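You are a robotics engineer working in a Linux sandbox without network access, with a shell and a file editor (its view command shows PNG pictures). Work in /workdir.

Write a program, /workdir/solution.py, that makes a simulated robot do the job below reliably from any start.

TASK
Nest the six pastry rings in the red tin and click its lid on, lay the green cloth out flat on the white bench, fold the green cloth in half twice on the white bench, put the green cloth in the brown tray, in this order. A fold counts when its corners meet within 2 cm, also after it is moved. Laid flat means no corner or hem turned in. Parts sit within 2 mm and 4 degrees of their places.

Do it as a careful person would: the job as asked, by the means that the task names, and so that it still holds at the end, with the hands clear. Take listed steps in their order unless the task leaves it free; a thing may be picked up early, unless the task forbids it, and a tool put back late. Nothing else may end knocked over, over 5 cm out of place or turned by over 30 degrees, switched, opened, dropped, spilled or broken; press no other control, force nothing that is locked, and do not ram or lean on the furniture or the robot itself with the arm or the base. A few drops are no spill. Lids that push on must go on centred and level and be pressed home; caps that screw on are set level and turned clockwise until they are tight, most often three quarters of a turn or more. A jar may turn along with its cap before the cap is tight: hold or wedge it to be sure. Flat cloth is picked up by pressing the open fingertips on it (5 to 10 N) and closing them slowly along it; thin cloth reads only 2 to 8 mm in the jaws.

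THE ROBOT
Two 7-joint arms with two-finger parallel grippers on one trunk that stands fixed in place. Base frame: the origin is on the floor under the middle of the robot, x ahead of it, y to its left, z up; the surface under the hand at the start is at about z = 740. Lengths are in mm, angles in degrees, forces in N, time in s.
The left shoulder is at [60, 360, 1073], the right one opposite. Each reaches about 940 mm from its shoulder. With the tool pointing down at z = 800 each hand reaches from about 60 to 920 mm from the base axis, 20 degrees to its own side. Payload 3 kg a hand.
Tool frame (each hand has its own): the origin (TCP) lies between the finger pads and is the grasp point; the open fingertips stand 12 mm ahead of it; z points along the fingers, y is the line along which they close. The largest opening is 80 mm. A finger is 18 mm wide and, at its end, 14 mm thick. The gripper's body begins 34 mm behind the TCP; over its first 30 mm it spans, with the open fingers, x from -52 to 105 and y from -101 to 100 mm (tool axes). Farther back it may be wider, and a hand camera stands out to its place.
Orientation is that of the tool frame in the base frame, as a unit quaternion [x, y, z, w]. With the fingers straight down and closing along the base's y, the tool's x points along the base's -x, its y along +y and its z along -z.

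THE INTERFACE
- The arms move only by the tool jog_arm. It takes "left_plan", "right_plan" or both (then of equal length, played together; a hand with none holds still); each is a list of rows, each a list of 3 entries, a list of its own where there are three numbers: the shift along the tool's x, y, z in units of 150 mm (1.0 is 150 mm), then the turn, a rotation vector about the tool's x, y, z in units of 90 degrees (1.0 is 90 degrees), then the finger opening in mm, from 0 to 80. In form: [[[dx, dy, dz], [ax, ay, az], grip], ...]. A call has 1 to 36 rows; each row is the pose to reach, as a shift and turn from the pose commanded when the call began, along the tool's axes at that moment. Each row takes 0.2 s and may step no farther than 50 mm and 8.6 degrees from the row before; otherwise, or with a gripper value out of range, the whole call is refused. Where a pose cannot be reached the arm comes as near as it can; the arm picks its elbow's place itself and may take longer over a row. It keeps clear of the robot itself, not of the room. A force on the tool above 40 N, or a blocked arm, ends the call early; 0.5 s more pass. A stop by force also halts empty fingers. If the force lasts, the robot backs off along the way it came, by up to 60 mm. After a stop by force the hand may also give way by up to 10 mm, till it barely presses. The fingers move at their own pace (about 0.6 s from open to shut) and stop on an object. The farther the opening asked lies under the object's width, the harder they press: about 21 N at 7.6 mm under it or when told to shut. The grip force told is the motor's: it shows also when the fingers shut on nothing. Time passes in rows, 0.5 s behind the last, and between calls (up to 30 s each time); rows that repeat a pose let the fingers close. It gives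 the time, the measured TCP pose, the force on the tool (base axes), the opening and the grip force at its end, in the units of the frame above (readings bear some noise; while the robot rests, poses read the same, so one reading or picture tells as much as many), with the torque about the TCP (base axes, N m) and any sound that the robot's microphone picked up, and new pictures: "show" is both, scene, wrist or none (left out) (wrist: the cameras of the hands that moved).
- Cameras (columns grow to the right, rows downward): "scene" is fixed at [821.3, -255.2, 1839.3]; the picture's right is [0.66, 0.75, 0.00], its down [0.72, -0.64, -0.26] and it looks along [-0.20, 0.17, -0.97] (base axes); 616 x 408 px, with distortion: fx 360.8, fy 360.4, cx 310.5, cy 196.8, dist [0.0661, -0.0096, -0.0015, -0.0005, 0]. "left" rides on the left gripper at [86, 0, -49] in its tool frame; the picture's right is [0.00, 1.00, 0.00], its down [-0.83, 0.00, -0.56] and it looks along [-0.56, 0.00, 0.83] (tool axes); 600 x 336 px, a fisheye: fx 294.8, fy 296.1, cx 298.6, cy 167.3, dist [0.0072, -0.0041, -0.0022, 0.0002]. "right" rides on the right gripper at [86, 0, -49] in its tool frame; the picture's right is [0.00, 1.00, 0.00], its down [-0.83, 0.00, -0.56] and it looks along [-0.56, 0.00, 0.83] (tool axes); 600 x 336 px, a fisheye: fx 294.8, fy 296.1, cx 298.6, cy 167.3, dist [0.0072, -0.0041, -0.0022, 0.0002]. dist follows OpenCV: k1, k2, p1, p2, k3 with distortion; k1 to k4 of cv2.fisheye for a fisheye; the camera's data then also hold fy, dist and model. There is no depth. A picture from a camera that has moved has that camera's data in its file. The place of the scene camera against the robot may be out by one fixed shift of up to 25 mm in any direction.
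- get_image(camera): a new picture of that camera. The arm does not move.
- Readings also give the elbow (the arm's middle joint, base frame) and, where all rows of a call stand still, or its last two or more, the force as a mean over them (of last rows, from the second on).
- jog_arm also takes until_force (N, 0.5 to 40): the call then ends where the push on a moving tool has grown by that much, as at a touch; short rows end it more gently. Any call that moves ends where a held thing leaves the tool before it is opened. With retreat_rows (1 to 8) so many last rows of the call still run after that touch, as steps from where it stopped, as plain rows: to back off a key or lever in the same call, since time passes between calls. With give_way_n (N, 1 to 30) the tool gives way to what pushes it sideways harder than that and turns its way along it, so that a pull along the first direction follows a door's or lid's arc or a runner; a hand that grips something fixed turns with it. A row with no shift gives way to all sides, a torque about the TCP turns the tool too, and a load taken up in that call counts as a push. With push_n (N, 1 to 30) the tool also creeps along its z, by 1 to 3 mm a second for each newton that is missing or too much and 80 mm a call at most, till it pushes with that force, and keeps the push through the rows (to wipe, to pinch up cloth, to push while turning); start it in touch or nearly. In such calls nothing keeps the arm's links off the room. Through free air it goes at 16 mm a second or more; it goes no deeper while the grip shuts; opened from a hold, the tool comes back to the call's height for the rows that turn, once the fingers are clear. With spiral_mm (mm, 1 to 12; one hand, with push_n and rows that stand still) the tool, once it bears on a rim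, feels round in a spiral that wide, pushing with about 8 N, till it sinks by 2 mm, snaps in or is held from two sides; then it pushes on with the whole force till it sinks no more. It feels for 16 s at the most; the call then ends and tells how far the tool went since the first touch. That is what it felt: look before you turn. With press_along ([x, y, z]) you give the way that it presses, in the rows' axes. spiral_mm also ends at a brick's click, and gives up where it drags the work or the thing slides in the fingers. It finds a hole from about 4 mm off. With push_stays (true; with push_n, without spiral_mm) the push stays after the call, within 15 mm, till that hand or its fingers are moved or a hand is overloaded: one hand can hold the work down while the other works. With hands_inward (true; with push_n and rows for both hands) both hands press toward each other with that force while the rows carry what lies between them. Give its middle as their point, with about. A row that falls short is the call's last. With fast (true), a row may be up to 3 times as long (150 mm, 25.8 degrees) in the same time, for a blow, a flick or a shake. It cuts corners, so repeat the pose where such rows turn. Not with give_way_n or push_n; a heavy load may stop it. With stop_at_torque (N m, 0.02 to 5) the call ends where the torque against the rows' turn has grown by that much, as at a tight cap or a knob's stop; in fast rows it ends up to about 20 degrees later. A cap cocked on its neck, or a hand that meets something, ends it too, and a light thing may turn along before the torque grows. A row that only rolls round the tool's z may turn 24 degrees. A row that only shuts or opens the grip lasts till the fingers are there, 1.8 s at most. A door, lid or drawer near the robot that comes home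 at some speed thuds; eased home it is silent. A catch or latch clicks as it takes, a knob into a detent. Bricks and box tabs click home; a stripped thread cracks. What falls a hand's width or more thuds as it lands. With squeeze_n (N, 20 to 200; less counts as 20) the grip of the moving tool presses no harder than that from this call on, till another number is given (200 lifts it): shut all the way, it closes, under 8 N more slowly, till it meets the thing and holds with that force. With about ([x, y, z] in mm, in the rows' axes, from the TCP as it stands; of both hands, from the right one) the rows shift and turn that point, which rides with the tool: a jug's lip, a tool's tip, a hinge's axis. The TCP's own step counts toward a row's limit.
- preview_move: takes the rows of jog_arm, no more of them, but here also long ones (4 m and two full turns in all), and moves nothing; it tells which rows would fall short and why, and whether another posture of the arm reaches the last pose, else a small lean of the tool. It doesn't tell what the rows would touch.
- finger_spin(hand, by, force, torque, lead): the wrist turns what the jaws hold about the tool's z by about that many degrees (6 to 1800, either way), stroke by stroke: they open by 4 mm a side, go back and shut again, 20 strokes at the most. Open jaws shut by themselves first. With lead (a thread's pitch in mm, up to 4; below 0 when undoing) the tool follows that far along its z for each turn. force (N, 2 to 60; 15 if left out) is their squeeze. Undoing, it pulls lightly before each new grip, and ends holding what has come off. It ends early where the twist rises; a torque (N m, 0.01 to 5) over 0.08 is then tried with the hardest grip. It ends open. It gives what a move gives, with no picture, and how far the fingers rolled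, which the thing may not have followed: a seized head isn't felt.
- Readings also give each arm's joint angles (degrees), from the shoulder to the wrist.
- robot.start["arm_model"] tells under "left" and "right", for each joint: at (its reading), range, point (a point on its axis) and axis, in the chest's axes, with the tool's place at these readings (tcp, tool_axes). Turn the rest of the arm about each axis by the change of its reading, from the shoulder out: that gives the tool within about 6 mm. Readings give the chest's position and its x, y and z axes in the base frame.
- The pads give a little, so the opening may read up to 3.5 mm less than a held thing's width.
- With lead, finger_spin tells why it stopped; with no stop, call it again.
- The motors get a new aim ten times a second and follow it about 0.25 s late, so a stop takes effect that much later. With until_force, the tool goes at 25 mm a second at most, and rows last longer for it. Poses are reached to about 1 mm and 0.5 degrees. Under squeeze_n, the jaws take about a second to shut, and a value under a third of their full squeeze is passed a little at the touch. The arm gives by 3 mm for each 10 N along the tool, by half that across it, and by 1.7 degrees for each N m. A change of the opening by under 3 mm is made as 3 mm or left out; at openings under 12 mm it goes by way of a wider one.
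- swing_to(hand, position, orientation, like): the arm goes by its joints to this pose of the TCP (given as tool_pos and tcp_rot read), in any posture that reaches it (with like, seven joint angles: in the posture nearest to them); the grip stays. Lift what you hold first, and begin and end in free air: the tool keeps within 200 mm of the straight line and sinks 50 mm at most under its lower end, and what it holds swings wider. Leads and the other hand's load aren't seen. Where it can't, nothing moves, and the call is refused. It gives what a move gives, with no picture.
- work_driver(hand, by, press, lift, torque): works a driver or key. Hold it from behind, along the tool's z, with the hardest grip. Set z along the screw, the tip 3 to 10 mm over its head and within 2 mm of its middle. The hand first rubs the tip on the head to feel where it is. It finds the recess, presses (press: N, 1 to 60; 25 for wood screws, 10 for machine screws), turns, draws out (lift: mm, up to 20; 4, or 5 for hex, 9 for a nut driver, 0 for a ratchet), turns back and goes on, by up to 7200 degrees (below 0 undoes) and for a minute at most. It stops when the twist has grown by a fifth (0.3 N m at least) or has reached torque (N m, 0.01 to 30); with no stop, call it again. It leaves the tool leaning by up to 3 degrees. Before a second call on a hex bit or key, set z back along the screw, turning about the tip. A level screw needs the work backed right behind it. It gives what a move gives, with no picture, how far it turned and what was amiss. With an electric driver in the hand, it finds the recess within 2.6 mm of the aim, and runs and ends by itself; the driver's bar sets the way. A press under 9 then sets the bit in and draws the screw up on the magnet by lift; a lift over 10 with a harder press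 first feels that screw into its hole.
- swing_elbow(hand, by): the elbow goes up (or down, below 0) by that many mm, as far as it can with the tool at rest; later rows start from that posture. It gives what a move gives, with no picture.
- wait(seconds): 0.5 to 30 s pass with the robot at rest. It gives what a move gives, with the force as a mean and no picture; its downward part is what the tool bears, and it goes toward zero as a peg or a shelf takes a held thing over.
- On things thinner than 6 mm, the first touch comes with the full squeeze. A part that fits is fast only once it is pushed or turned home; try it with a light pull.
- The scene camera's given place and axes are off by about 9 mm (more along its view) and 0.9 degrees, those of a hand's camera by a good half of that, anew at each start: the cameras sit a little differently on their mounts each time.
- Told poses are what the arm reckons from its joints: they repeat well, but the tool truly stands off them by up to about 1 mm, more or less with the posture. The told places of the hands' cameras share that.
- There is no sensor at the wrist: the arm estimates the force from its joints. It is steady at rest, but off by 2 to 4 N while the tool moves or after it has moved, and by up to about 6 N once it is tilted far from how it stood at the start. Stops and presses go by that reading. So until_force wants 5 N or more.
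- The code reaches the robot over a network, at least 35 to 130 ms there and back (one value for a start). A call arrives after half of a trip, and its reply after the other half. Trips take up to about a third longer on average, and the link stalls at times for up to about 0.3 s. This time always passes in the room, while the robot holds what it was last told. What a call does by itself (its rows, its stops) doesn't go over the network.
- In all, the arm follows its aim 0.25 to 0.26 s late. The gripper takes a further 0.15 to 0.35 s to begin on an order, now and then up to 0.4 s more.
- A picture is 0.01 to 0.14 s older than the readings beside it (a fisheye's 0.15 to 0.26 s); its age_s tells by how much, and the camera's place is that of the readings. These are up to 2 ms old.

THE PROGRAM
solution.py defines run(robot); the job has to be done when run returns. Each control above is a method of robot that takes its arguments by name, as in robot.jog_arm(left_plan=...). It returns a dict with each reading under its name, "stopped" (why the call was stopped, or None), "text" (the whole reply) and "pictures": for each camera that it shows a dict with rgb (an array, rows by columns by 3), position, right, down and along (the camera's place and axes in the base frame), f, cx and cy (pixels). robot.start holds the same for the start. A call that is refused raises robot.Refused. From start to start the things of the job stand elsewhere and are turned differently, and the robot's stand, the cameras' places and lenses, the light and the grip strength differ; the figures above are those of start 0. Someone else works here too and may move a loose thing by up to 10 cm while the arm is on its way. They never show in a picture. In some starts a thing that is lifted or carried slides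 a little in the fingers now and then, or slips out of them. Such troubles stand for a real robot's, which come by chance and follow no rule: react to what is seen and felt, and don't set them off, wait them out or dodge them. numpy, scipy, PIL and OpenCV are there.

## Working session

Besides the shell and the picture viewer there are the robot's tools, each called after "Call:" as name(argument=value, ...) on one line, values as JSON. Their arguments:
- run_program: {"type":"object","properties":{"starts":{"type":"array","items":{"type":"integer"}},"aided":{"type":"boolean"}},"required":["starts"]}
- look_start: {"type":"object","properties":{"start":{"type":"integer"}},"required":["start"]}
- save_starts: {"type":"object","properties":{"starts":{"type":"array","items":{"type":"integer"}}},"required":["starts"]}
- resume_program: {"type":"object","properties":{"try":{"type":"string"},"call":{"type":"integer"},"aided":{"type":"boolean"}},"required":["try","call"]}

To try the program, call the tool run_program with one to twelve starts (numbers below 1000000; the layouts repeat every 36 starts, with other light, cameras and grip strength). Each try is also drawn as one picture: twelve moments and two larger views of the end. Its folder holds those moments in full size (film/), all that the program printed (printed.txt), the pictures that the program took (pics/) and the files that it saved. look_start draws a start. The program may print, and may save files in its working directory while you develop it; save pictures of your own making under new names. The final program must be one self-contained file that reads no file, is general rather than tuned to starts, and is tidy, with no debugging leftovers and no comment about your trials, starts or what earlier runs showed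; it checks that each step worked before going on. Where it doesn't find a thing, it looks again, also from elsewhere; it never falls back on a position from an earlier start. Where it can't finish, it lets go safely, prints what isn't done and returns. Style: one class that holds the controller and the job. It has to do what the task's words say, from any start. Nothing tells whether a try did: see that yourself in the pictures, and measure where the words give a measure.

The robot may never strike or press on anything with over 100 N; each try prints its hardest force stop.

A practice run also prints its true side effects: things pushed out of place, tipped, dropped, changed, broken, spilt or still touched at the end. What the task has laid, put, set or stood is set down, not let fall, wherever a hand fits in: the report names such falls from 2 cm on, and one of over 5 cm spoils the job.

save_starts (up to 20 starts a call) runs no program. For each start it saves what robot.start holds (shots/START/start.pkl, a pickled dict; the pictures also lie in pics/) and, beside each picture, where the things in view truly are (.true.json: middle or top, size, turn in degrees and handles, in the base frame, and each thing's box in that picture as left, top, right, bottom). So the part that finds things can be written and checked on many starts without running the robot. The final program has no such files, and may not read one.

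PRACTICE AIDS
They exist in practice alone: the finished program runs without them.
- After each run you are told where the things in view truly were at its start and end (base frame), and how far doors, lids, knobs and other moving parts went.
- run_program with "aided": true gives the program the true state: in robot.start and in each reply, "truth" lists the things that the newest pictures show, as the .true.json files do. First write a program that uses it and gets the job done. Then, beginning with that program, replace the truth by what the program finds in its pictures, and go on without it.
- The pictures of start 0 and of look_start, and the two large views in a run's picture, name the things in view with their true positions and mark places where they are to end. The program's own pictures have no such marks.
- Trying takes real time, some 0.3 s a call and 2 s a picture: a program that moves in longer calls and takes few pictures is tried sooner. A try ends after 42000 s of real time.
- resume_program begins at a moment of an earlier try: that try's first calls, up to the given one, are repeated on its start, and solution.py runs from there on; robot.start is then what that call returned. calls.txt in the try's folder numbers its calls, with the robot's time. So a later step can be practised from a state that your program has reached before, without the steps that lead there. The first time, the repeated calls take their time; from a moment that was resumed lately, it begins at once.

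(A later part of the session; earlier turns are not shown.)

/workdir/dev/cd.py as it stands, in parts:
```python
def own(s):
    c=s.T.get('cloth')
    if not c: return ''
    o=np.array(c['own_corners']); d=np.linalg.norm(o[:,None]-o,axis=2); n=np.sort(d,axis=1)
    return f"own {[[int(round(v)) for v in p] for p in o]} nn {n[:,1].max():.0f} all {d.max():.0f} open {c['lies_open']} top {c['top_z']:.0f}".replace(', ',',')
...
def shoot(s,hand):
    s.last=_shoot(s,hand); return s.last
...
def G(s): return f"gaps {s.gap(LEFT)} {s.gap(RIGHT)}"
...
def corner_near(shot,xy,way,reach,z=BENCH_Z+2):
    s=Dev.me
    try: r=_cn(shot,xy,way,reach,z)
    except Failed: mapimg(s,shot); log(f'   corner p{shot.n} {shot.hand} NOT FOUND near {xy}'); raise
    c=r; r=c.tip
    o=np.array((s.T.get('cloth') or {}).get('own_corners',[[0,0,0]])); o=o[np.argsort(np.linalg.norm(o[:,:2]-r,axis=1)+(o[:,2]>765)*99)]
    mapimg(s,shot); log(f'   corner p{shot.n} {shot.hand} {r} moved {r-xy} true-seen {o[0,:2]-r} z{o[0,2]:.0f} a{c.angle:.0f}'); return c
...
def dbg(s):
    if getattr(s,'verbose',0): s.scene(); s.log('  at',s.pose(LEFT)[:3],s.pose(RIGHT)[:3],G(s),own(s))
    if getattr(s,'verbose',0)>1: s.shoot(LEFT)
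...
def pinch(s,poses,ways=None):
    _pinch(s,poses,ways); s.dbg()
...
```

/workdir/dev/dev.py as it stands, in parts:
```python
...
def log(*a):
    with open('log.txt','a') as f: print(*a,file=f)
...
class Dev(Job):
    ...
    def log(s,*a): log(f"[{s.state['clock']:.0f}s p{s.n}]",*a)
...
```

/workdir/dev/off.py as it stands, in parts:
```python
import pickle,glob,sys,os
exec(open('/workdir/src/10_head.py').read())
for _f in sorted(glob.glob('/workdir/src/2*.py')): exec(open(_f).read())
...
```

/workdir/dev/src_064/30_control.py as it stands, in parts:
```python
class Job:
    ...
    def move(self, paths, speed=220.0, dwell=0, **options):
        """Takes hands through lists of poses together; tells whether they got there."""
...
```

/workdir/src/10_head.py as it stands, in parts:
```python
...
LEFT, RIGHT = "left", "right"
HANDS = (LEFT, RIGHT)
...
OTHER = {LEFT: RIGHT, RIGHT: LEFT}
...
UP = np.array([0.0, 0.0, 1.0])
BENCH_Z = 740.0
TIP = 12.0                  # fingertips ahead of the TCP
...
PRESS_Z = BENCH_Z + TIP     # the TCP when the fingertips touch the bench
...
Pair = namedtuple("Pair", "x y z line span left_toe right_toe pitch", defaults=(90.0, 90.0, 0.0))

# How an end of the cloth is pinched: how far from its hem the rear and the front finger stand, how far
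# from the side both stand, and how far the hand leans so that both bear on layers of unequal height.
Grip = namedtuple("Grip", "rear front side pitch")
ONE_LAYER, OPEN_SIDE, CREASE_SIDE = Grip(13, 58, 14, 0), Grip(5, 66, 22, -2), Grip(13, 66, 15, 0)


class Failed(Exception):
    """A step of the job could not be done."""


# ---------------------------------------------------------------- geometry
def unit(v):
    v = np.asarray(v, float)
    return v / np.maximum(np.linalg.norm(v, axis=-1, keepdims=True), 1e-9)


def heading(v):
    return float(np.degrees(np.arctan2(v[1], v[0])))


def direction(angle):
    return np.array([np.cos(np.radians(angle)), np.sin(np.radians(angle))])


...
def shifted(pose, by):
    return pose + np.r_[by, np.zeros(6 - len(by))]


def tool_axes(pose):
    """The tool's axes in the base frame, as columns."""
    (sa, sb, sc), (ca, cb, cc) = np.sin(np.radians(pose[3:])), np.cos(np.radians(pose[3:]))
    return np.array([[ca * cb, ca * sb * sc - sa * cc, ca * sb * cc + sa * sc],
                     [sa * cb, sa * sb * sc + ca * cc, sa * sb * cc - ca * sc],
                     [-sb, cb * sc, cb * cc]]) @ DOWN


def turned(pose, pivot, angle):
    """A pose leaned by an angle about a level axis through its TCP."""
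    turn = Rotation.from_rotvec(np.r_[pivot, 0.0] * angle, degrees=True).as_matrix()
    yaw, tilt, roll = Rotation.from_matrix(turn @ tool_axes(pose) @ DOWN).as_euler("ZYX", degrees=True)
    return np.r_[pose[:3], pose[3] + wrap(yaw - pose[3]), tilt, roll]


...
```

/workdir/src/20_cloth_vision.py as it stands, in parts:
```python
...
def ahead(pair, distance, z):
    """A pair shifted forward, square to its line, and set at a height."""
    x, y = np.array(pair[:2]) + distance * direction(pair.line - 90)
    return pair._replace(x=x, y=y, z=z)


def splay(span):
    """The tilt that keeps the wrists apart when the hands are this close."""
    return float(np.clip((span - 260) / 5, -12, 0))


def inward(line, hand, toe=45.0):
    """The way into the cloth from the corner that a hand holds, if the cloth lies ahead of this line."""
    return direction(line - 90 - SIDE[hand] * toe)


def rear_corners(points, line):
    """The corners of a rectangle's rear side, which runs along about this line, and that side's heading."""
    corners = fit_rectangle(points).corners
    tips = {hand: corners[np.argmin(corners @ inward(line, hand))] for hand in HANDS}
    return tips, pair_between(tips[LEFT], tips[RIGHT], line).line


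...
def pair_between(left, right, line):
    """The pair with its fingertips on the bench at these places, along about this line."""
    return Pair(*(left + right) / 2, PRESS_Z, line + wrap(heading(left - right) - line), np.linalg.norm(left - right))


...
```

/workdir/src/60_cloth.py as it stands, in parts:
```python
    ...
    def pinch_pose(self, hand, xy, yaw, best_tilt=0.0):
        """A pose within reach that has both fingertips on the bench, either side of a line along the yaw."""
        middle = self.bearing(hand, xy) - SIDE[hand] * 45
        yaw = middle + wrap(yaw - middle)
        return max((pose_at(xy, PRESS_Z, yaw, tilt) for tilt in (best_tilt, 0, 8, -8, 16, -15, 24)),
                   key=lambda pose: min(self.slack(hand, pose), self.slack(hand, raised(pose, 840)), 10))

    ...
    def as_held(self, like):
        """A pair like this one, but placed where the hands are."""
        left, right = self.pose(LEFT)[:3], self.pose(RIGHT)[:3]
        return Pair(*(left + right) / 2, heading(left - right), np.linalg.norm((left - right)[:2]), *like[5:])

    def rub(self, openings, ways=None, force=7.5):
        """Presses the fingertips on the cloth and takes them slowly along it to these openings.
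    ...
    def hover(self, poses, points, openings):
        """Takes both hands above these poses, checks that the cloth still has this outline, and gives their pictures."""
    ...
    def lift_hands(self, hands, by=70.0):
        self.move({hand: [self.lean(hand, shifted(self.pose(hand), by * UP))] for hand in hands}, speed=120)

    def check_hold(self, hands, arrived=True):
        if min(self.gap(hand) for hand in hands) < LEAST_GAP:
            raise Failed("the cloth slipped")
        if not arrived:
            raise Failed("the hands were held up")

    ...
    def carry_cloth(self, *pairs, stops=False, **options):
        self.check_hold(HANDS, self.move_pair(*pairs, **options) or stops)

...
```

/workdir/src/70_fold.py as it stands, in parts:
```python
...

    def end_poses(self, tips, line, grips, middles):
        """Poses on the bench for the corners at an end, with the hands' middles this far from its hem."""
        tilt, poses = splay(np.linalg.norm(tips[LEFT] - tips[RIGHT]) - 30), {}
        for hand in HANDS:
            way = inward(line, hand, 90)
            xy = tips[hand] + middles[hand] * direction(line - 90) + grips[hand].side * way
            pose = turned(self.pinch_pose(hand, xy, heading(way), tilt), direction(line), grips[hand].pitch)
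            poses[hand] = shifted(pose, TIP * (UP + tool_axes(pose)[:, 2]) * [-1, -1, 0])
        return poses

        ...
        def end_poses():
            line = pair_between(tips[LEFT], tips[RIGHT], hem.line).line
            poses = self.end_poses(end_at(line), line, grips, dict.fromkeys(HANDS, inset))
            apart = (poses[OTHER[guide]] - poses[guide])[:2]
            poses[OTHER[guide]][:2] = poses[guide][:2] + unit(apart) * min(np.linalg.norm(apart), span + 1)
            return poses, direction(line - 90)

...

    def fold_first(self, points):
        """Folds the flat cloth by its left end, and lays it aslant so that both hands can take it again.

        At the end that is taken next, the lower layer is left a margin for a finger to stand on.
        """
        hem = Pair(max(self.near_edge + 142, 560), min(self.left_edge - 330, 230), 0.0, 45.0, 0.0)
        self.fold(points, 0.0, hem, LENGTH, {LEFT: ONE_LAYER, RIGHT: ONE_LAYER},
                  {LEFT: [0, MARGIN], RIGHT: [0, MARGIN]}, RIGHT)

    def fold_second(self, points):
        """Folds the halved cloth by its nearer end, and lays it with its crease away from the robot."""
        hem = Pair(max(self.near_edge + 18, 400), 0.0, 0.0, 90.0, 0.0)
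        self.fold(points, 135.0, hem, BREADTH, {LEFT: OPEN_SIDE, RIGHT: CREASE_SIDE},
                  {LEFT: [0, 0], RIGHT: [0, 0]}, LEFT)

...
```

```bash
cd /workdir && cat src/20_cloth_vision.py src/30_control.py src/50_room.py
```

```text
# ---------------------------------------------------------------- the cloth in pictures

def colour_map(shots, colour, z=BENCH_Z + 2):
    """The map cells that have a colour, and those that are seen at all."""
    seen = sum(map_of(shot, shot.visible, z) for shot in shots)
    coloured = sum(map_of(shot, colour_mask(shot, colour) * shot.visible, z) for shot in shots)
    mask = (coloured > np.maximum(0.5 * seen, 0.3)).astype(np.uint8)
    mask = cv2.morphologyEx(cv2.morphologyEx(mask, cv2.MORPH_OPEN, disc(3)), cv2.MORPH_CLOSE, disc(3))
    return mask, seen > 0.5


def border(mask):
    """The outline, anticlockwise in even steps, of a map's largest patch; None if that is small."""
    contours = cv2.findContours(mask, cv2.RETR_EXTERNAL, cv2.CHAIN_APPROX_NONE)[0]
    contour = max(contours, key=cv2.contourArea, default=None)
    if contour is None or cv2.contourArea(contour) * CELL ** 2 < 4000:
        return None
    points = to_bench(contour[:, 0])
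    points = gaussian_filter1d(points, 1.2, axis=0, mode="wrap")
    if area(points) < 0:
        points = points[::-1]
    closed = np.vstack([points, points[:1]])
    run = np.r_[0, np.cumsum(np.linalg.norm(np.diff(closed, axis=0), axis=1))]
    steps = np.arange(0, run[-1] - 1, CELL)
    points = np.c_[np.interp(steps, run, closed[:, 0]), np.interp(steps, run, closed[:, 1])]
    tangents = unit(np.roll(points, -2, axis=0) - np.roll(points, 2, axis=0))
    return points + 0.45 * CELL * tangents[:, ::-1] * [1, -1]


def cross(a, b):
    return a[..., 0] * b[..., 1] - a[..., 1] * b[..., 0]


def area(points):
    return cross(points, np.roll(points, -1, axis=0)).sum() / 2


def fit_line(points):
    """A point on the line through these points, and its direction from the first to the last."""
    middle = points.mean(axis=0)
    along = np.linalg.svd(points - middle)[2][0]
    return middle, along * np.sign((points[-1] - points[0]) @ along)


def meet(first, second):
    """Where two lines cross."""
    return first[0] + first[1] * cross(second[0] - first[0], second[1]) / cross(first[1], second[1])


def find_corners(points):
    """The jutting corners of an outline."""
    ahead, behind = (unit(np.roll(points, -step, axis=0) - points) for step in (14, -14))
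    angles = np.degrees(np.arctan2(cross(ahead, behind), (ahead * behind).sum(axis=1))) % 360
    corners = []
    for index in np.flatnonzero((angles < 135) & (angles == minimum_filter1d(angles, 29, mode="wrap"))):
        sides = [np.take(points, index + way * np.arange(3, 22), axis=0, mode="wrap") for way in (1, -1)]
        lines = [fit_line(side) for side in sides]
        angle = np.degrees(np.arccos(np.clip(lines[0][1] @ lines[1][1], -1, 1)))
        apex = meet(*lines) if 25 < angle < 150 else points[index]
        blunt = float(np.linalg.norm(apex - points[index]))
        rough = max(np.abs(cross(side - line[0], line[1])).max() for side, line in zip(sides, lines))
        corners.append(SimpleNamespace(
            tip=apex if blunt < 5 else points[index], angle=angle, blunt=blunt,
            inward=unit(ahead[index] + behind[index]), flaw=blunt + rough + abs(angle - 90) / 4))
    return corners


def nearest(points, places):
    """The points of an outline that are nearest to some places."""
    return points[np.linalg.norm(points - np.asarray(places)[..., None, :], axis=-1).argmin(axis=-1)]


def depth_in(points, xy):
    """How far a place lies inside an outline; below 0, outside."""
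    return cv2.pointPolygonTest(points.astype(np.float32), (float(xy[0]), float(xy[1])), True)


def fit_rectangle(points, snap=24.0):
    """The four straight sides that fit an outline; its corners go anticlockwise, a long side first.

    Where the outline has a sharp corner close by, that is taken.
    """
    box = cv2.boxPoints(cv2.minAreaRect(points.astype(np.float32))).astype(float)
    box = box if area(box) > 0 else box[::-1]
    box = np.roll(box, -int(np.linalg.norm(box[1] - box[0]) < np.linalg.norm(box[2] - box[1])), axis=0)
    lines = [fit_line(nearest(points, np.linspace(a, b, 40)[3:-3])) for a, b in zip(box, np.roll(box, -1, axis=0))]
    corners = box
    if all(cross(lines[i - 1][1], lines[i][1]) > 0.8 for i in range(4)):
        corners = np.array([meet(lines[i - 1], lines[i]) for i in range(4)])
    sharp = [corner for corner in find_corners(points) if abs(corner.angle - 90) < 20 and corner.blunt < 7]
    matches = [[corner.tip for corner in sharp if np.linalg.norm(corner.tip - xy) < snap] for xy in corners]
    corners = np.array([tips[0] if tips else xy for tips, xy in zip(matches, corners)])
    sides = np.roll(corners, -1, axis=0) - corners
    return SimpleNamespace(
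        corners=corners, middle=corners.mean(axis=0), axis=wrap(heading(sides[0] - sides[2]), 180),
        lengths=np.linalg.norm(sides[::2], axis=1), breadths=np.linalg.norm(sides[1::2], axis=1),
        rough=max(abs(depth_in(corners, xy)) for xy in points[::3]), sharp=all(matches),
        blunt=np.linalg.norm(nearest(points, corners) - corners, axis=1).max())


def measures(rectangle, length, breadth, under, over):
    """Whether an outline is a clean rectangle whose sides are this long, within a margin."""
    errors = np.r_[rectangle.lengths - length, rectangle.breadths - breadth]
    return -under < errors.min() and errors.max() < over and rectangle.rough < 14 and rectangle.blunt < 20


def lies_flat(points):
    """Whether an outline is that of the whole cloth, with no corner or hem turned in."""
    rectangle = fit_rectangle(points)
    return area(points) > 0.94 * LENGTH * BREADTH and measures(rectangle, LENGTH, BREADTH, 12, 20) and rectangle.sharp


def ahead(pair, distance, z):
    """A pair shifted forward, square to its line, and set at a height."""
    x, y = np.array(pair[:2]) + distance * direction(pair.line - 90)
    return pair._replace(x=x, y=y, z=z)


def splay(span):
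    """The tilt that keeps the wrists apart when the hands are this close."""
    return float(np.clip((span - 260) / 5, -12, 0))


def inward(line, hand, toe=45.0):
    """The way into the cloth from the corner that a hand holds, if the cloth lies ahead of this line."""
    return direction(line - 90 - SIDE[hand] * toe)


def rear_corners(points, line):
    """The corners of a rectangle's rear side, which runs along about this line, and that side's heading."""
    corners = fit_rectangle(points).corners
    tips = {hand: corners[np.argmin(corners @ inward(line, hand))] for hand in HANDS}
    return tips, pair_between(tips[LEFT], tips[RIGHT], line).line


def corner_near(shot, xy, way, reach, z=BENCH_Z + 2):
    """The corner of the cloth that lies near a place and leads about this way into the cloth."""
    points = border(colour_map([shot], "cloth", z)[0])
    corners = [corner for corner in ([] if points is None else find_corners(points))
               if corner.inward @ way > 0.85 and np.linalg.norm(corner.tip - xy) < reach]
    if not corners:
        raise Failed("a corner of the cloth is not where it should be")
    return min(corners, key=lambda corner: np.linalg.norm(corner.tip - xy))


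def pair_between(left, right, line):
    """The pair with its fingertips on the bench at these places, along about this line."""
    return Pair(*(left + right) / 2, PRESS_Z, line + wrap(heading(left - right) - line), np.linalg.norm(left - right))


def long_edges(points):
    """Pairs of corners, the left one first, that may be the ends of one of the cloth's long edges."""
    edges = []
    for left, right in permutations(find_corners(points), 2):
        along = left.tip - right.tip
        if LENGTH - 60 < np.linalg.norm(along) < LENGTH + 20 and abs(heading(along) - 90) < 52:
            beyond = cross(points - right.tip, unit(along))
            way = -np.sign(beyond.mean())           # the side on which the cloth's body is not
            clean, other = sorted((left, right), key=lambda corner: corner.flaw)
            covered = [xy for xy in np.linspace(clean.tip, other.tip, 200) if depth_in(points, xy) > 12]
            edges.append(SimpleNamespace(
                corners={LEFT: left, RIGHT: right}, way=way, flaw=1.5 * clean.flaw + other.flaw,
                overhang=(way * beyond).max(), seam=covered[0] if covered else None,
                along=unit(other.tip - clean.tip), clean=clean))
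    return edges


def seam_contrast(shot, start, along):
    """How dark a line a picture shows on the cloth, from near a place on in about this direction."""
    steps, offsets = np.arange(0, 90, 2.0), np.arange(-22, 22.1, 1.0)
    contrasts = []
    for angle in np.arange(-12, 12.1, 1.5) + heading(along):
        xy = start + steps[:, None, None] * direction(angle) + offsets[:, None] * across(direction(angle))
        pixels = project(shot, np.dstack([xy, np.full(xy.shape[:2], BENCH_Z + 4)]))
        light = np.log(sample(shot.grey, pixels) + 1)
        cloth = sample(colour_mask(shot, "cloth") * shot.visible, pixels) > 0.9
        darkness = (light[:, :-8] + light[:, 8:]) / 2 - light[:, 4:-4]
        contrasts.append((darkness * cloth[:, :-8] * cloth[:, 8:]).mean(axis=0).max())
    return max(contrasts)


def has_moved(shot, points):
    """Whether a picture shows cloth well outside an earlier outline."""
    mask = colour_map([shot], "cloth")[0] & colour_map([shot], "cloth", BENCH_Z + 24)[0]
    around = np.zeros_like(mask)
    cv2.circle(around, tuple(int(v) for v in to_cells(shot.pose)), int(260 / CELL), 1, -1)
    cv2.fillPoly(around, [to_cells(points).astype(np.int32)], 0)
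    return cv2.morphologyEx(mask & around, cv2.MORPH_OPEN, disc(7)).sum() * CELL ** 2 > 1200


# ---------------------------------------------------------------- the bench and the tray in pictures

def bench_edge(shots, start, outward):
    """Where the bench ends, going from a place on it in a direction."""
    steps = np.arange(0, 560, CELL)
    xy = start + steps[:, None, None] * outward + np.arange(-150, 151, 10)[:, None] * across(outward)
    strength = np.zeros(len(steps) - 6)
    for shot in shots:
        pixels = project(shot, np.dstack([xy, np.full(xy.shape[:2], BENCH_Z)]))
        grey, chroma, seen = (sample(image, pixels) for image in (shot.grey, shot.chroma, shot.visible))
        change = (np.abs(grey[6:] - grey[:-6]) + np.abs(chroma[6:] - chroma[:-6])) / (grey[:-6] + 10)
        strength = np.maximum(strength, np.median(change * (seen[6:] * seen[:-6] > 0.9), axis=1))
    return start + steps[np.argmax(strength > min(0.7 * strength.max(), 0.3))] * outward


def detect_tray(shot):
    """The rectangle of the tray's rim, or None."""
    mask = colour_map([shot], "brown", TRAY_RIM_Z)[0]
    _, labels, stats, _ = cv2.connectedComponentsWithStats(cv2.morphologyEx(mask, cv2.MORPH_CLOSE, disc(7)))
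    for index in 1 + np.argsort(-stats[1:, cv2.CC_STAT_AREA])[:4]:
        points = border((labels == index).astype(np.uint8))
        if points is not None:
            rectangle = fit_rectangle(points, snap=0)
            if np.abs([rectangle.lengths - TRAY[0], rectangle.breadths - TRAY[1]]).max() < 22:
                rectangle.axis = 45 + wrap(rectangle.axis - 45, 180)
                return rectangle
    return None


class Job:
    """The robot's controller and the job."""

    def __init__(self, robot):
        self.robot = robot
        self.state = robot.start
        chest = np.array(self.state["chest position"])
        self.shoulder = {h: chest + self.state["arm_model"][h]["point"][0] for h in HANDS}
        self.grip = {hand: 80.0 for hand in HANDS}
        self.mount = {hand: np.zeros(7) for hand in HANDS}
        self.tint = {}
        self.places = {}
        self.nested = []
        self.pile = np.zeros((0, 2))
        self.load = {hand: None for hand in HANDS}
        self.hold = np.zeros(3)
        self.off_centre = {hand: 0.0 for hand in HANDS}
        self.tin_bias = 0.0
        self.snapped = False
        self.near_edge = self.left_edge = None
        self.work = self.cloth = self.tray = self.tray_home = None

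    # ------------------------------------------------------------ arms

    def pose(self, hand):
        """The hand's pose, with its yaw unwound as far as the wrist is."""
        position = np.array(self.state[hand + "_tool_pos"], float)
        axes = Rotation.from_quat(self.state[hand + "_tcp_rot"]).as_matrix()
        yaw, tilt, roll = Rotation.from_matrix(axes @ DOWN).as_euler("ZYX", degrees=True)
        wound = self.bearing(hand, position) + SIDE[hand] * self.state[hand + "_joint angles"][6]
        return np.r_[position, wound + wrap(yaw - wound), tilt, roll]

    def gap(self, hand):
        return self.state[hand + "_finger_gap"]

    def bearing(self, hand, xy):
        return heading(xy[:2] - self.shoulder[hand][:2])

    def slack(self, hand, pose):
        """How far a pose lies within the arm's reach and the wrist's range; below 0, outside."""
        axis = tool_axes(pose)[:, 2]
        wrist = pose[:3] - 207 * axis - self.shoulder[hand]
        depth = wrist @ axis
        span = np.hypot(np.linalg.norm(wrist - depth * axis) - 88, depth)
        twist = SIDE[hand] * (pose[3] - self.bearing(hand, pose))
        return min(712 - span, span - 245, 2 * (twist + 192), 2 * (102 - twist))

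    def path_slack(self, hand, poses):
        return min(self.slack(hand, a + (b - a) * t) for a, b in zip(poses, poses[1:])
                   for t in np.linspace(0, 1, 9)[1:])

    def move(self, paths, speed=220.0, dwell=0, **options):
        """Takes hands through lists of poses together; tells whether they got there."""
        poses = {hand: [self.pose(hand)] for hand in paths}
        for goals in zip(*paths.values()):
            steps = [goal - poses[hand][-1] for hand, goal in zip(paths, goals)]
            count = int(np.ceil(max(max(np.linalg.norm(step[:3]) / min(0.2 * speed, 48),
                                        (np.linalg.norm(step[3:5]) + abs(step[5])) / 8, 1e-3)
                                    for step in steps)))
            for hand, step in zip(paths, steps):
                start = poses[hand][-1]
                poses[hand] += [start + step * (i + 1) / count for i in range(count)]
        poses = {hand: rows[1:] + rows[-1:] * dwell for hand, rows in poses.items()}
        for first in range(0, max(len(next(iter(poses.values()))) - 1, 1), 35):
            chunk = {hand: rows[first:first + 36] for hand, rows in poses.items()}
            self.jog({hand: self.rows(hand, rows) for hand, rows in chunk.items()}, **options)
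            if self.state["stopped"] or any(np.linalg.norm(self.pose(hand)[:3] - rows[-1][:3]) > 16
                                            for hand, rows in chunk.items()):
                return False
        return True

    def rows(self, hand, poses):
        here = self.pose(hand)
        axes = tool_axes(here)
        return [[((pose[:3] - here[:3]) @ axes / 150).tolist(),
                 (Rotation.from_matrix(axes.T @ tool_axes(pose)).as_rotvec(degrees=True) / 90).tolist(),
                 self.grip[hand]] for pose in poses]

    def jog(self, plans, **options):
        try:
            self.state = self.robot.jog_arm(**{h + "_plan": rows for h, rows in plans.items()}, **options)
        except self.robot.Refused as refusal:
            raise Failed(f"a move was refused: {refusal}") from refusal
        self.snapped |= any(line.startswith("heard") and ("snap" in line or "click" in line)
                            for line in self.state["text"].splitlines())

    def go(self, hand, *poses, **options):
        return self.move({hand: poses}, **options)

    def settle(self, hand, pose):
        """Goes to a pose close by, as exactly as the arm can."""
        for _ in range(3):
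            self.go(hand, pose, speed=120, dwell=1)
            if np.linalg.norm(self.pose(hand)[:2] - pose[:2]) < 0.4:
                break

    def fingers(self, hands, *openings, **options):
        """Takes the fingers through these openings while the hands stand still."""
        openings = [float(np.clip(opening, 0, 80)) for opening in openings]
        self.jog({hand: [[[0, 0, 0], [0, 0, 0], opening] for opening in openings] for hand in hands},
                 **options)
        self.grip.update({hand: openings[-1] for hand in hands})

    def route(self, hand, start, goal, z):
        """Poses that lead from start to goal at the height z or above, within reach."""
        ends = [raised(start, max(start[2], z)), raised(goal, max(goal[2], z))]
        routes = [ends]
        bearings = [self.bearing(hand, end) for end in ends]
        for radius in (560, 460, 660):
            easy = [np.r_[self.shoulder[hand][:2] + radius * direction(bearing), end[2:]]
                    for bearing, end in zip(bearings, ends)]
            routes.append([ends[0], *easy, ends[1]])
        return max(routes, key=lambda poses: min(self.path_slack(hand, poses), 0)) + [goal]

    def travel(self, hand, goal, z=SAFE_Z, **options):
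        poses = self.route(hand, self.pose(hand), goal, z)
        moving = [b for a, b in zip([self.pose(hand)] + poses, poses) if np.abs(b - a).max() > 1]
        return self.go(hand, *(moving or [goal]), **options)

    def park(self, hand):
        """Takes a hand out of the other's way."""
        rest = pose_at([400, SIDE[hand] * 470], 1060)
        if np.linalg.norm(self.pose(hand) - rest) > 10:
            self.travel(hand, rest)
            self.straighten(hand)

    def straighten(self, hand):
        """Brings the elbow back on top if it has wandered off."""
        joints = self.state[hand + "_joint angles"]
        if abs(joints[2]) > 45 or abs(joints[4]) > 60:
            pose = self.pose(hand)
            bearing = self.bearing(hand, pose)
            like = [-SIDE[hand] * bearing, 0, 0, 135, 0, 45, SIDE[hand] * (pose[3] - bearing)]
            try:
                self.state = self.robot.swing_to(
                    hand=hand, position=pose[:3].tolist(),
                    orientation=self.state[hand + "_tcp_rot"], like=[float(q) for q in like])
            except self.robot.Refused:
                pass

    # ------------------------------------------------------------ cameras

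    def shoot(self, hand):
        picture = self.robot.get_image(camera=hand)["pictures"][hand]
        if hand not in self.tint:
            self.tint[hand] = bench_tint(picture["rgb"])
        return make_shot(picture, hand, self.pose(hand), self.gap(hand), self.tint[hand], self.mount[hand])

    def look_from(self, hand, pose, z=SAFE_Z):
        self.travel(hand, pose, z, dwell=3)
        return self.shoot(hand)

    def view_pose(self, hand, xy, height, yaw=0.0):
        """A pose within reach from which the camera, about this high, has xy in mid view."""
        for tilt in (30, 20, 10, 0, -10):
            pose = pose_at(xy, BENCH_Z, yaw, tilt)
            axes = tool_axes(pose)
            ray = axes @ unit([-0.5, 0.0, 0.866])
            pose[:3] += ray * height / ray[2] - axes @ CAMERA
            if self.slack(hand, pose) > 15:
                return pose
        middle = self.shoulder[hand][:2] + 520 * direction(self.bearing(hand, pose))
        if np.linalg.norm(middle - xy) < 30:
            return pose_at(middle, 1000, 0, 20)
        return self.view_pose(hand, xy + 30 * unit(middle - xy), height, yaw)

    # ------------------------------------------------------------ making room

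    def slide_tin(self, xy):
        """Takes the closed tin by its knob and shifts it, barely off the bench, without turning it."""
        for _ in range(6):
            hand, foot = self.tin_hand(), self.seat("lid")
            if np.linalg.norm(foot[:2] - xy) < 12:
                return
            self.park(OTHER[hand])
            grasps = [pose_at(foot, foot[2] + hold_height("lid"), self.bearing(hand, foot) + SIDE[hand] * twist, tilt)
                      for tilt in TILTS for twist in sorted(range(-180, 91, 15), key=abs)]
            grasp = max(grasps, key=lambda pose: min(8, self.slack(hand, self.close_view(hand, pose)), self.path_slack(
                hand, [shifted(pose, 50 * UP), pose, np.r_[xy, pose[2:]], np.r_[xy, pose[2] + 50, pose[3:]]])))
            self.grip[hand] = KNOB + 16
            fits = detect_round(self.look_from(hand, self.close_view(hand, grasp)), "lid", foot[2])
            if not fits:
                self.places["lid"] = self.places["tin"]
                self.find_again("lid")
            self.places["tin"] = np.r_[(fits[0].foot if fits else self.places["lid"])[:2], BENCH_Z]
            if fits and np.linalg.norm(fits[0].foot - foot) < 12:
                grasp[:2] = fits[0].foot[:2]
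                self.shift_tin(hand, grasp, xy)
        raise Failed("the tin could not be shifted")

    def shift_tin(self, hand, grasp, xy):
        self.go(hand, shifted(grasp, 45 * UP), shifted(grasp, 20 * UP), speed=150)
        try:
            self.grasp(hand, "lid", grasp, self.seat("lid"))
        except Failed:
            return self.release(hand)
        start = shifted(self.pose(hand), 2 * UP)
        goal = np.r_[xy, start[2:]]
        ease = np.r_[unit(goal - start)[:2], 0.0] * min(6, np.linalg.norm(goal - start) / 8)
        if self.go(hand, start, shifted(start, ease), shifted(start, 3 * ease), shifted(goal, -3 * ease),
                   shifted(goal, -ease), goal, speed=100):
            self.go(hand, shifted(goal, -5 * UP), until_force=6)
        self.places["tin"] = np.r_[self.pose(hand)[:2], BENCH_Z]
        return self.release(hand)

    def find_tray(self):
        """Looks for the tray, first where it was last seen."""
        spots = [(x, y) for y in (-420, -200) for x in (560, 420, 700)]
        self.grip[RIGHT] = 80.0
        for xy in ([] if self.tray is None else [self.tray.middle]) + spots:
            for _ in range(2):
                tray = detect_tray(self.look_from(RIGHT, self.view_pose(RIGHT, np.array(xy, float), 440)))
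                if tray is None:
                    break
                if np.linalg.norm(tray.middle - xy) < 70:
                    self.tray = tray
                    return
                xy = tray.middle
        raise Failed("the tray is not found")

    def slide_tray(self, xy, axis):
        """Takes the tray by a long rim and slides it to a place, with its long sides at this heading.

        It turns at the right end of the bench and goes to and from the middle on the far side.
        """
        self.park(LEFT)
        for _ in range(5):
            self.find_tray()
            start, goal = np.r_[self.tray.middle, self.tray.axis], np.r_[xy, axis]
            if np.linalg.norm(goal[:2] - start[:2]) < 10 and abs(goal[2] - start[2]) < 4:
                return
            right, left = sorted((start, goal), key=lambda place: place[1])
            bend = np.r_[left[0], right[1], left[2]] if left[1] - right[1] > 100 else (start + goal) / 2
            places = [start + share * (bend - start) for share in (0, 0.04, 0.15, 0.36, 0.57, 0.78, 0.95)]
            places += [bend + share * (goal - bend) for share in (0.05, 0.22, 0.43, 0.64, 0.85, 0.96, 1)]
            path = [pose_at(place[:2] + (TRAY[1] / 2 - 1) * across(direction(place[2])), TRAY_RIM_Z + 2, place[2])
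                    for place in places]
            self.grip[RIGHT] = 24.0
            self.travel(RIGHT, shifted(path[0], 24 * UP), z=830, dwell=2)
            if self.go(RIGHT, path[0], until_force=6):
                self.fingers([RIGHT], 0, 0)
                if self.gap(RIGHT) > LEAST_GAP and self.go(RIGHT, *path[1:], speed=100):
                    self.tray.middle = xy
                self.fingers([RIGHT], 16, 16)
            self.go(RIGHT, shifted(self.pose(RIGHT), 50 * UP), speed=150)
        raise Failed("the tray could not be slid")

    def make_room(self):
        """Chooses where on the bench to work on the cloth, and takes the tin out of the way."""
        self.park(LEFT)
        self.find_tray()
        self.tray_home = (self.tray.middle, self.tray.axis)
        self.work = np.array([max(self.near_edge + 190, 600), max(self.tray.corners[:, 1].max() + 345, 20)])
        self.cloth = self.work
        aside = np.array([730, self.left_edge - 80])
        if self.places["tin"][1] < aside[1] - 30 or self.places["tin"][0] < aside[0] - 100:
            self.slide_tin(aside)
```

```bash
cd /workdir && cat dev/dev.py dev/cd.py dev/c4.py dev/c6.py dev/c7.py; cat build.sh; cat mv.py mb.py mz2.py
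```

```text
import pickle, time, traceback
np.set_printoptions(precision=1, suppress=True, linewidth=220)
def log(*a):
    with open('log.txt','a') as f: print(*a,file=f)
def tname(n): return n.replace(' pastry ring','').replace('red tin lid','lid').replace('red tin','tin').replace('green cloth','cloth')
class Dev(Job):
    n=0
    def __init__(s,robot):
        super().__init__(robot); s.T={}; s.see(robot.start); s.t0=time.time()
    def see(s,r):
        for t in r.get('truth') or []: s.T[tname(t['name'])]=t
    def log(s,*a): log(f"[{s.state['clock']:.0f}s p{s.n}]",*a)
    def jog(s,plans,**o):
        super().jog(plans,**o)
        for l in s.state['text'].split('\n'):
            if not l.startswith(('left_','right_','chest','clock','left joints allow','right joints allow','stops so far')) and 'as much as was asked' not in l: s.log('  !',l[:200])
    def shoot(s,hand):
        real=s.robot.get_image; box={}
        class P:
            def get_image(_,camera):
                box['r']=real(camera=camera); return box['r']
        rob=s.robot; s.robot=P()
        try: shot=super().shoot(hand)
        finally: s.robot=rob
        s.n+=1; s.see(box['r']); shot.n=s.n
        pickle.dump((box['r']['pictures'][hand],box['r'].get('truth'),dict(hand=hand,pose=shot.pose,gap=s.gap(hand),tint=s.tint[hand],mount=s.mount[hand])),open(f'p{s.n:03d}_{hand}.pkl','wb'))
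        return shot
    def scene(s):
        r=s.robot.get_image(camera='scene'); s.n+=1; s.see(r)
        pickle.dump((r['pictures']['scene'],r.get('truth'),{}),open(f'p{s.n:03d}_scene.pkl','wb'))
def traced(name,show=lambda s,a,r:''):
    f=getattr(Job,name)
    def g(s,*a,**k):
        try: r=f(s,*a,**k)
        except Failed as e:
            s.log(name,'FAILED',e); raise
        s.log(name,*[x for x in a if isinstance(x,str)],show(s,a,r)); return r
    setattr(Dev,name,g)
def guarded(s,f):
    try: f()
    except Failed as e: s.log('FAILED',e); print('FAILED',e)
    except Exception: s.log(traceback.format_exc()); print(traceback.format_exc()[-400:])
    s.log('END real',int(time.time()-s.t0))
def own(s):
    c=s.T.get('cloth')
    if not c: return ''
    o=np.array(c['own_corners']); d=np.linalg.norm(o[:,None]-o,axis=2); n=np.sort(d,axis=1)
    return f"own {[[int(round(v)) for v in p] for p in o]} nn {n[:,1].max():.0f} all {d.max():.0f} open {c['lies_open']} top {c['top_z']:.0f}".replace(', ',',')
def mapimg(s,shot,points=None):
    rgb=pickle.load(open(f'p{shot.n:03d}_{shot.hand}.pkl','rb'))[0]['rgb']
    im=map_of(shot,np.ascontiguousarray(rgb[...,::-1]))
    if points is not None:
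        for c in find_corners(points): cv2.circle(im,tuple(int(v) for v in to_cells(c.tip)),4,(0,255,255),1)
    for p in (s.T.get('cloth') or {}).get('own_corners',[]): cv2.drawMarker(im,tuple(int(v) for v in to_cells(p)),(0,0,255),cv2.MARKER_CROSS,5,1)
    cv2.imwrite(f'm{shot.n:03d}.jpg',im[:400,130:650][::-1,::-1])
_shoot=Dev.shoot
def shoot(s,hand):
    s.last=_shoot(s,hand); return s.last
Dev.shoot=shoot
def rs(r): return f"mid {r.middle} ax {r.axis:.0f} L {r.lengths} B {r.breadths} rough {r.rough:.0f} blunt {r.blunt:.0f}"
def see_show(s,a,r):
    r=r[0]
    mapimg(s,s.last,r)
    if r is None: return 'none'
    return f"area {area(r)/1e3:.0f} "+' '.join(f"({c.tip[0]:.0f},{c.tip[1]:.0f} a{c.angle:.0f} b{c.blunt:.0f})" for c in find_corners(r))+'\n      '+rs(fit_rectangle(r))+'\n      '+own(s)
traced('cloth_outline',see_show)
def G(s): return f"gaps {s.gap(LEFT)} {s.gap(RIGHT)}"
def F(s,h): return np.array(s.state[h+'_contact_force'])
_jog=Dev.jog
def jog(s,plans,**o):
    _jog(s,plans,**o)
    if 'push_n' in o and 'press_along' not in o and list(plans.values())[0][-1][2]==0: s.log('pinch',*[f"{x} {s.pose(x)} Fz {F(s,x)[2]:.0f} gap {s.gap(x)}" for x in plans])
Dev.jog=jog
traced('stretch',lambda s,a,r:f"{r:.0f} {G(s)} F {F(s,LEFT)} {F(s,RIGHT)}")
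traced('trail',lambda s,a,r:f"{a[1]:.0f} gap {s.gap(a[0])}")
traced('lay',lambda s,a,r:f"{G(s)} {s.pose(LEFT)} {s.pose(RIGHT)}")
traced('slide_tin',lambda s,a,r:f"{s.places['tin']}")
traced('find_tray',lambda s,a,r:rs(s.tray)+f" true {s.T.get('brown tray',{}).get('centre')}")
traced('make_room',lambda s,a,r:f"work {s.work} near {s.near_edge:.0f} left {s.left_edge:.0f}")
traced('choose_edge',lambda s,a,r:'none' if r is None else f"{r.corners[LEFT].tip} {r.corners[RIGHT].tip} way {r.way} flaw {r.flaw:.0f} over {r.overhang:.0f}")
for _n in ('put_down','lay_by_diagonal','lay_by_edge','take_anywhere','fold_first','fold_second','stow','slide_tray','spread'): traced(_n)
_seam=seam_contrast
def seam_contrast(shot,start,along):
    r=_seam(shot,start,along); log(f'   seam p{shot.n} {start} {heading(along):.0f} {r:.3f}'); return r
MOUNTS={27:([4.58,-3.06,6.69,.52,-.66,.04,.32],[-2.85,-2.75,8.06,-.21,.23,-.01,.33]),11:([.93,1.96,-12.39,-.07,.4,-.62,.09],[4.05,3.38,.16,-.43,.86,.04,.12])}
def resumed(robot,st=None,mount=None):
    s=Dev(robot); s.scene()
    s.mount={h:np.array(m,float) for h,m in zip(HANDS,mount or MOUNTS[st])}
    for h in HANDS: s.grip[h]=80. if s.gap(h)>12 else 0.
    b=s.T['white bench']['top']; s.near_edge=b[0]-340; s.left_edge=b[1]+610
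    t=s.T.get('tin') or s.T['lid']; s.places={'tin':np.r_[t['centre'][:2],BENCH_Z]}; s.places['lid']=s.places['tin']; s.nested=[*RINGS,'lid']
    c=np.array(s.T['brown tray']['centre'][:2] if 'brown tray' in s.T else s.T['shift tray']['top'][:2]); s.tray_home=(np.array([b[0]-140,b[1]-400.]),0.)
    s.tray=SimpleNamespace(middle=c,axis=0.,corners=c+np.array([[-160,-125],[160,-125],[160,125],[-160,125.]]))
    s.work=np.array([max(s.near_edge+190,600),max(b[1]+70,20)],float); s.cloth=np.array(s.T['cloth']['centre'][:2])
    return s
_carry=Job.move_pair
def move_pair(s,*a,**k):
    r=_carry(s,*a,**k)
    if getattr(s,'verbose',0): s.scene(); s.log('  carry',np.array(a[-1][:5]),G(s),own(s))
    return r
Job.move_pair=move_pair
def J(s): return ' '.join(str([int(q) for q in s.state[h+'_joint angles']]).replace(' ','') for h in HANDS)
_cn=corner_near
def corner_near(shot,xy,way,reach,z=BENCH_Z+2):
    s=Dev.me
    try: r=_cn(shot,xy,way,reach,z)
    except Failed: mapimg(s,shot); log(f'   corner p{shot.n} {shot.hand} NOT FOUND near {xy}'); raise
    c=r; r=c.tip
    o=np.array((s.T.get('cloth') or {}).get('own_corners',[[0,0,0]])); o=o[np.argsort(np.linalg.norm(o[:,:2]-r,axis=1)+(o[:,2]>765)*99)]
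    mapimg(s,shot); log(f'   corner p{shot.n} {shot.hand} {r} moved {r-xy} true-seen {o[0,:2]-r} z{o[0,2]:.0f} a{c.angle:.0f}'); return c
_init=Dev.__init__
def init(s,robot): _init(s,robot); Dev.me=s; s.stroke=8.; s.peel=12.; s.k1=(29.,54.); s.scoop_pitch=11.
Dev.__init__=init
def rel(s,line):
    o=oc(s); f=direction(line-90); l=direction(line); d=np.linalg.norm(o[:,None]-o,axis=2)
    return f"(v,u,z) {[[round((q-o[0])[:2]@f),round((q-o[0])[:2]@l),round(q[2])] for q in o]} nn {np.sort(d,axis=1)[:,1].max():.0f} all {d.max():.0f}".replace(', ',',')
def side_views(s,xy,yaws,hand=LEFT):
    s.grip[hand]=80.
    for yaw in yaws:
        p=pose_at(np.array(xy)-25*direction(yaw),795,yaw); s.look_from(hand,p,z=800)
def oc(s): s.scene(); return np.array(s.T['cloth']['own_corners'])
def dbg(s):
    if getattr(s,'verbose',0): s.scene(); s.log('  at',s.pose(LEFT)[:3],s.pose(RIGHT)[:3],G(s),own(s))
    if getattr(s,'verbose',0)>1: s.shoot(LEFT)
Job.dbg=dbg
_pinch=Job.pinch
def pinch(s,poses,ways=None):
    _pinch(s,poses,ways); s.dbg()
Job.pinch=pinch
def spread_rows(s,hand,openings,pitches,now_pitch,fw,pin):
    here=s.pose(hand); g0=max(s.gap(hand),4); out=[]
    for g,p in zip(openings,pitches):
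        q=shifted(turned(here,across(fw),p-now_pitch),pin*fw*(max(g,4)-g0)/2)
        r=s.rows(hand,[q])[0]; r[2]=float(g); out.append(r)
    return out
def exp(s):
    pts=s.see_cloth(); s.verbose=1
    s.fold_first(pts)
    pts=s.see_cloth(); s.log('MARK fold1',rel(s,45))
    s.fold_second(pts)
    pts=s.see_cloth(); s.log('MARK fold2',rel(s,90))
def run(robot):
    s=resumed(robot,27); guarded(s,lambda:exp(s))
def exp(s):
    pts=s.see_cloth(); s.log('fold1',rel(s,45)); s.verbose=2
    s.fold_second(pts)
    pts=s.see_cloth(); s.log('MARK fold2',rel(s,90))
def run(robot):
    s=resumed(robot,27); guarded(s,lambda:exp(s))
PL,PR,FORCE=-0.6,0.7,15
def exp(s):
    s.verbose=1; fw=direction(-1.5)
    for _ in range(2): s.move({h:[np.r_[s.pose(h)[:5],-SIDE[h]*p]] for h,p in ((LEFT,PL),(RIGHT,PR))},dwell=1)
    s.log(s.pose(LEFT),s.pose(RIGHT))
    s.rub({LEFT:65.,RIGHT:59.},dict.fromkeys(HANDS,fw),FORCE); s.dbg(); s.log(s.pose(LEFT),s.pose(RIGHT),F(s,LEFT),F(s,RIGHT))
    s.lift_hands(HANDS,40); s.log('MARK',rel(s,90)); s.shoot(LEFT); s.shoot(RIGHT)
def run(robot):
    s=resumed(robot,27); guarded(s,lambda:exp(s))
#!/bin/bash
cd /workdir
if [ -n "$1" ]; then cat src/[1-8]*.py dev/dev.py "$@" > solution.py; else cat src/*.py > solution.py; fi
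python3 -m py_compile solution.py && date
import sys,glob,cv2,pickle,numpy as np
from mont import mont
# mv.py RUN cols items : N = picture, mN = map
d=sorted(glob.glob(f'runs/{sys.argv[1]}*'))[-1]; ims=[]
for n in sys.argv[3:]:
    dd=d
    if ':' in n: dd,n=n.split(':'); dd=sorted(glob.glob(f'runs/*{dd}'))[-1]
    if n[0]=='m': im=cv2.imread(f'{dd}/m{int(n[1:]):03d}.jpg')[30:340,20:520]
    else:
        f=glob.glob(f'{dd}/p{int(n):03d}_*.pkl')[0]; im=np.ascontiguousarray(pickle.load(open(f,'rb'))[0]['rgb'][...,::-1])
        im=cv2.resize(im[10:345,120:560],(407,310)) if 'scene' in f else cv2.resize(im,(500,280),interpolation=cv2.INTER_AREA)
    im=np.ascontiguousarray(im); cv2.putText(im,n,(3,14),0,.5,(0,255,255),1); ims.append(im)
cv2.imwrite('view/a.png',mont(ims,int(sys.argv[2])))
import sys,pickle,cv2,glob,numpy as np
from mont import mont
# mb.py RUN cols rows(a:b) N.. : brightened crops
d=sorted(glob.glob(f'runs/{sys.argv[1]}*'))[-1]; a,b=map(int,sys.argv[3].split(':')); ims=[]
for n in sys.argv[4:]:
    dd=d
    if ':' in n: dd,n=n.split(':'); dd=sorted(glob.glob(f'runs/*{dd}'))[-1]
    f=glob.glob(f'{dd}/p{int(n):03d}_*.pkl')[0]; im=pickle.load(open(f,'rb'))[0]['rgb'][a:b,:600,::-1]
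    im=np.ascontiguousarray(np.clip(im*1.5,0,255).astype(np.uint8)); cv2.putText(im,n,(3,14),0,.5,(0,255,255),1); ims.append(im)
cv2.imwrite('view/a.png',mont(ims,int(sys.argv[2])))
import sys,glob,cv2,pickle,numpy as np
from mont import mont
ims=[]
for n in sys.argv[3:]:
    r,k=n.split(':') if ':' in n else (sys.argv[1],n)
    d=sorted(glob.glob(f'runs/{r}*'))[-1] if '_' not in r else sorted(glob.glob(f'runs/*{r}'))[-1]
    f=glob.glob(f'{d}/p{int(k):03d}_*.pkl')[0]; im=np.ascontiguousarray(pickle.load(open(f,'rb'))[0]['rgb'][...,::-1])
    im=im[146:336,170:450].astype(float); g=im[...,1][im[...,1]>im[...,2]*1.25]
    im=np.clip(im*(170/np.percentile(g if len(g)>50 else im,95)),0,255).astype(np.uint8)
    im=cv2.resize(im,None,fx=1.3,fy=1.3,interpolation=cv2.INTER_CUBIC); cv2.putText(im,n,(3,14),0,.5,(0,255,255),1); ims.append(im)
cv2.imwrite('view/a.png',mont(ims,int(sys.argv[2])))
```

```bash
cd /workdir
python3 - <<'EOF'
import re
p='src/10_head.py'; s=open(p).read()
a=s.index('# How an end of the cloth is pinched'); b=s.index('class Failed')
s=s[:a]+'''# How an end of the cloth is pinched: how far from its hem the rear and the front finger stand, how far
# from the side both stand, how far the hand leans so that both bear on layers of unequal height, when it
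# takes the cloth and when it lets go, and how much wider it then opens to draw the cloth taut.
Grip = namedtuple("Grip", "rear front side take_pitch leave_pitch draw")
ONE_LAYER = Grip(30, 74, 14, 0.0, 0.2, 8)
OPEN_SIDE = Grip(5, 66, 22, -2.0, -0.6, 4)
CREASE_SIDE = Grip(30, 74, 15, 0.0, 0.3, 8)


'''+s[b:]
open(p,'w').write(s)
p='src/70_fold.py'; s=open(p).read()
a=s.index('    def end_poses(self'); b=s.index('    def fold_first')
s=s[:a]+'''    def end_poses(self, tips, line, grips, taking):
        """Poses on the bench at the corners of an end: open to take it, or shut to lay it there."""
        tilt, poses = splay(np.linalg.norm(tips[LEFT] - tips[RIGHT]) - 30), {}
        for hand, grip in grips.items():
            way = inward(line, hand, 90)
            middle, pitch = ((grip.rear + grip.front) / 2, grip.take_pitch) if taking else (grip.front - 2, grip.leave_pitch)
            xy = tips[hand] + middle * direction(line - 90) + grip.side * way
            pose = turned(self.pinch_pose(hand, xy, heading(way), tilt), direction(line), pitch)
            poses[hand] = shifted(pose, TIP * (UP + tool_axes(pose)[:, 2]) * [-1, -1, 0])
        return poses

    def take_end(self, points, line, grips):
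        """Pinches the rear end of the cloth at both sides; the front fingers stay where they are set."""
        tips, line = rear_corners(points, line)
        shots = self.hover(self.end_poses(tips, line, grips, True), points,
                           {hand: float(grips[hand].front - grips[hand].rear) for hand in HANDS})
        tips = {hand: corner_near(shots[hand], tips[hand], inward(line, hand), 25).tip for hand in HANDS}
        line = pair_between(tips[LEFT], tips[RIGHT], line).line
        self.pinch(self.end_poses(tips, line, grips, True), dict.fromkeys(HANDS, direction(line - 90)))
        self.carry_cloth(ahead(self.as_held(Pair(0, 0, 0, line, 0)), 15, PRESS_Z + 60), speed=100)

    def fold(self, points, line, hem, length, grips, shifts, guide):
        """Hangs the cloth from one end, lays the other end down at a place and brings the held one onto it.

        The held corners stay the same side up throughout, so that they come to lie flat.  Each is
        shifted, forward and to the left, against the corner under it.  The guide's corner counts most.
        """
        self.take_end(points, line, grips)
        span, inset = self.as_held(hem).span, np.mean([grip.front - 2 for grip in grips.values()])
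        hem, hang, half = hem._replace(span=span), length - inset + 8, length / 2
        skew = np.degrees((grips[RIGHT].front - grips[LEFT].front) / span)
        held = hem._replace(line=hem.line + skew)
        self.carry_cloth(ahead(held, -60, BENCH_Z + hang + 45), speed=170, dwell=5)
        self.carry_cloth(ahead(held, -60, BENCH_Z + hang + 22), ahead(held, 105, BENCH_Z + hang - 45),
                         ahead(held, half + 25, BENCH_Z + hang - half + 35), speed=120, dwell=3)
        tips = {hand: hem[:2] - (span / 2 + grips[hand].side) * inward(hem.line, hand, 90) for hand in HANDS}

        def seen(hand, reach):
            return corner_near(self.shoot(hand), tips[hand], inward(hem.line, hand), reach, BENCH_Z + 3).tip

        def approach(*steps, **options):
            line = pair_between(tips[LEFT], tips[RIGHT], hem.line).line
            axes = np.array([direction(line - 90), direction(line)])
            poses = self.end_poses({hand: tips[hand] + shifts[hand] @ axes for hand in HANDS}, line, grips, False)
            apart = (poses[OTHER[guide]] - poses[guide])[:2]
            poses[OTHER[guide]][:2] = poses[guide][:2] + unit(apart) * min(np.linalg.norm(apart), span + 1)
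            self.check_hold(HANDS, self.move({hand: [shifted(pose, np.r_[distance * axes[0], height]) for distance, height in steps]
                                              for hand, pose in poses.items()}, **options))
            self.dbg()
            return axes[0]

        error, run = seen(guide, 60) - tips[guide], half - inset - 5
        tips = {hand: tips[hand] + error for hand in HANDS}
        approach((run, run + 15), (run / 2, run / 2 + 15), (10, 40), speed=100, dwell=3)
        tips = {hand: seen(hand, 30) for hand in HANDS}
        approach((2, 26), (0, 12), speed=50, dwell=1)
        forward = approach((0, 10), dwell=1)
        self.cloth = np.array(ahead(hem, half / 2, 0)[:2])
        self.rub({hand: float(grip.front - grip.rear + grip.draw) for hand, grip in grips.items()},
                 dict.fromkeys(HANDS, forward), 15)
        self.dbg()
        self.lift_hands(HANDS, 40)
        self.dbg()
        self.lift_hands(HANDS, 40)

'''+s[b:]
s=s.replace("{LEFT: [0, 0], RIGHT: [0, 0]}, LEFT)","{LEFT: [-6, 6], RIGHT: [-6, 6]}, LEFT)")
open(p,'w').write(s)
p='dev/cd.py'; s=open(p).read()
s=s.replace("    if getattr(s,'verbose',0)>1: s.shoot(LEFT)","    if getattr(s,'verbose',0)>1 and s.pose(LEFT)[2]<800: s.shoot(LEFT); s.shoot(RIGHT)")
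s=s.replace("s.log('  at',s.pose(LEFT)[:3],s.pose(RIGHT)[:3],G(s),own(s))","s.log('  at',s.pose(LEFT),s.pose(RIGHT),G(s),own(s))")
open(p,'w').write(s)
EOF
./build.sh dev/cd.py dev/c6.py
```

```text
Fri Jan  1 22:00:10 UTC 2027
```

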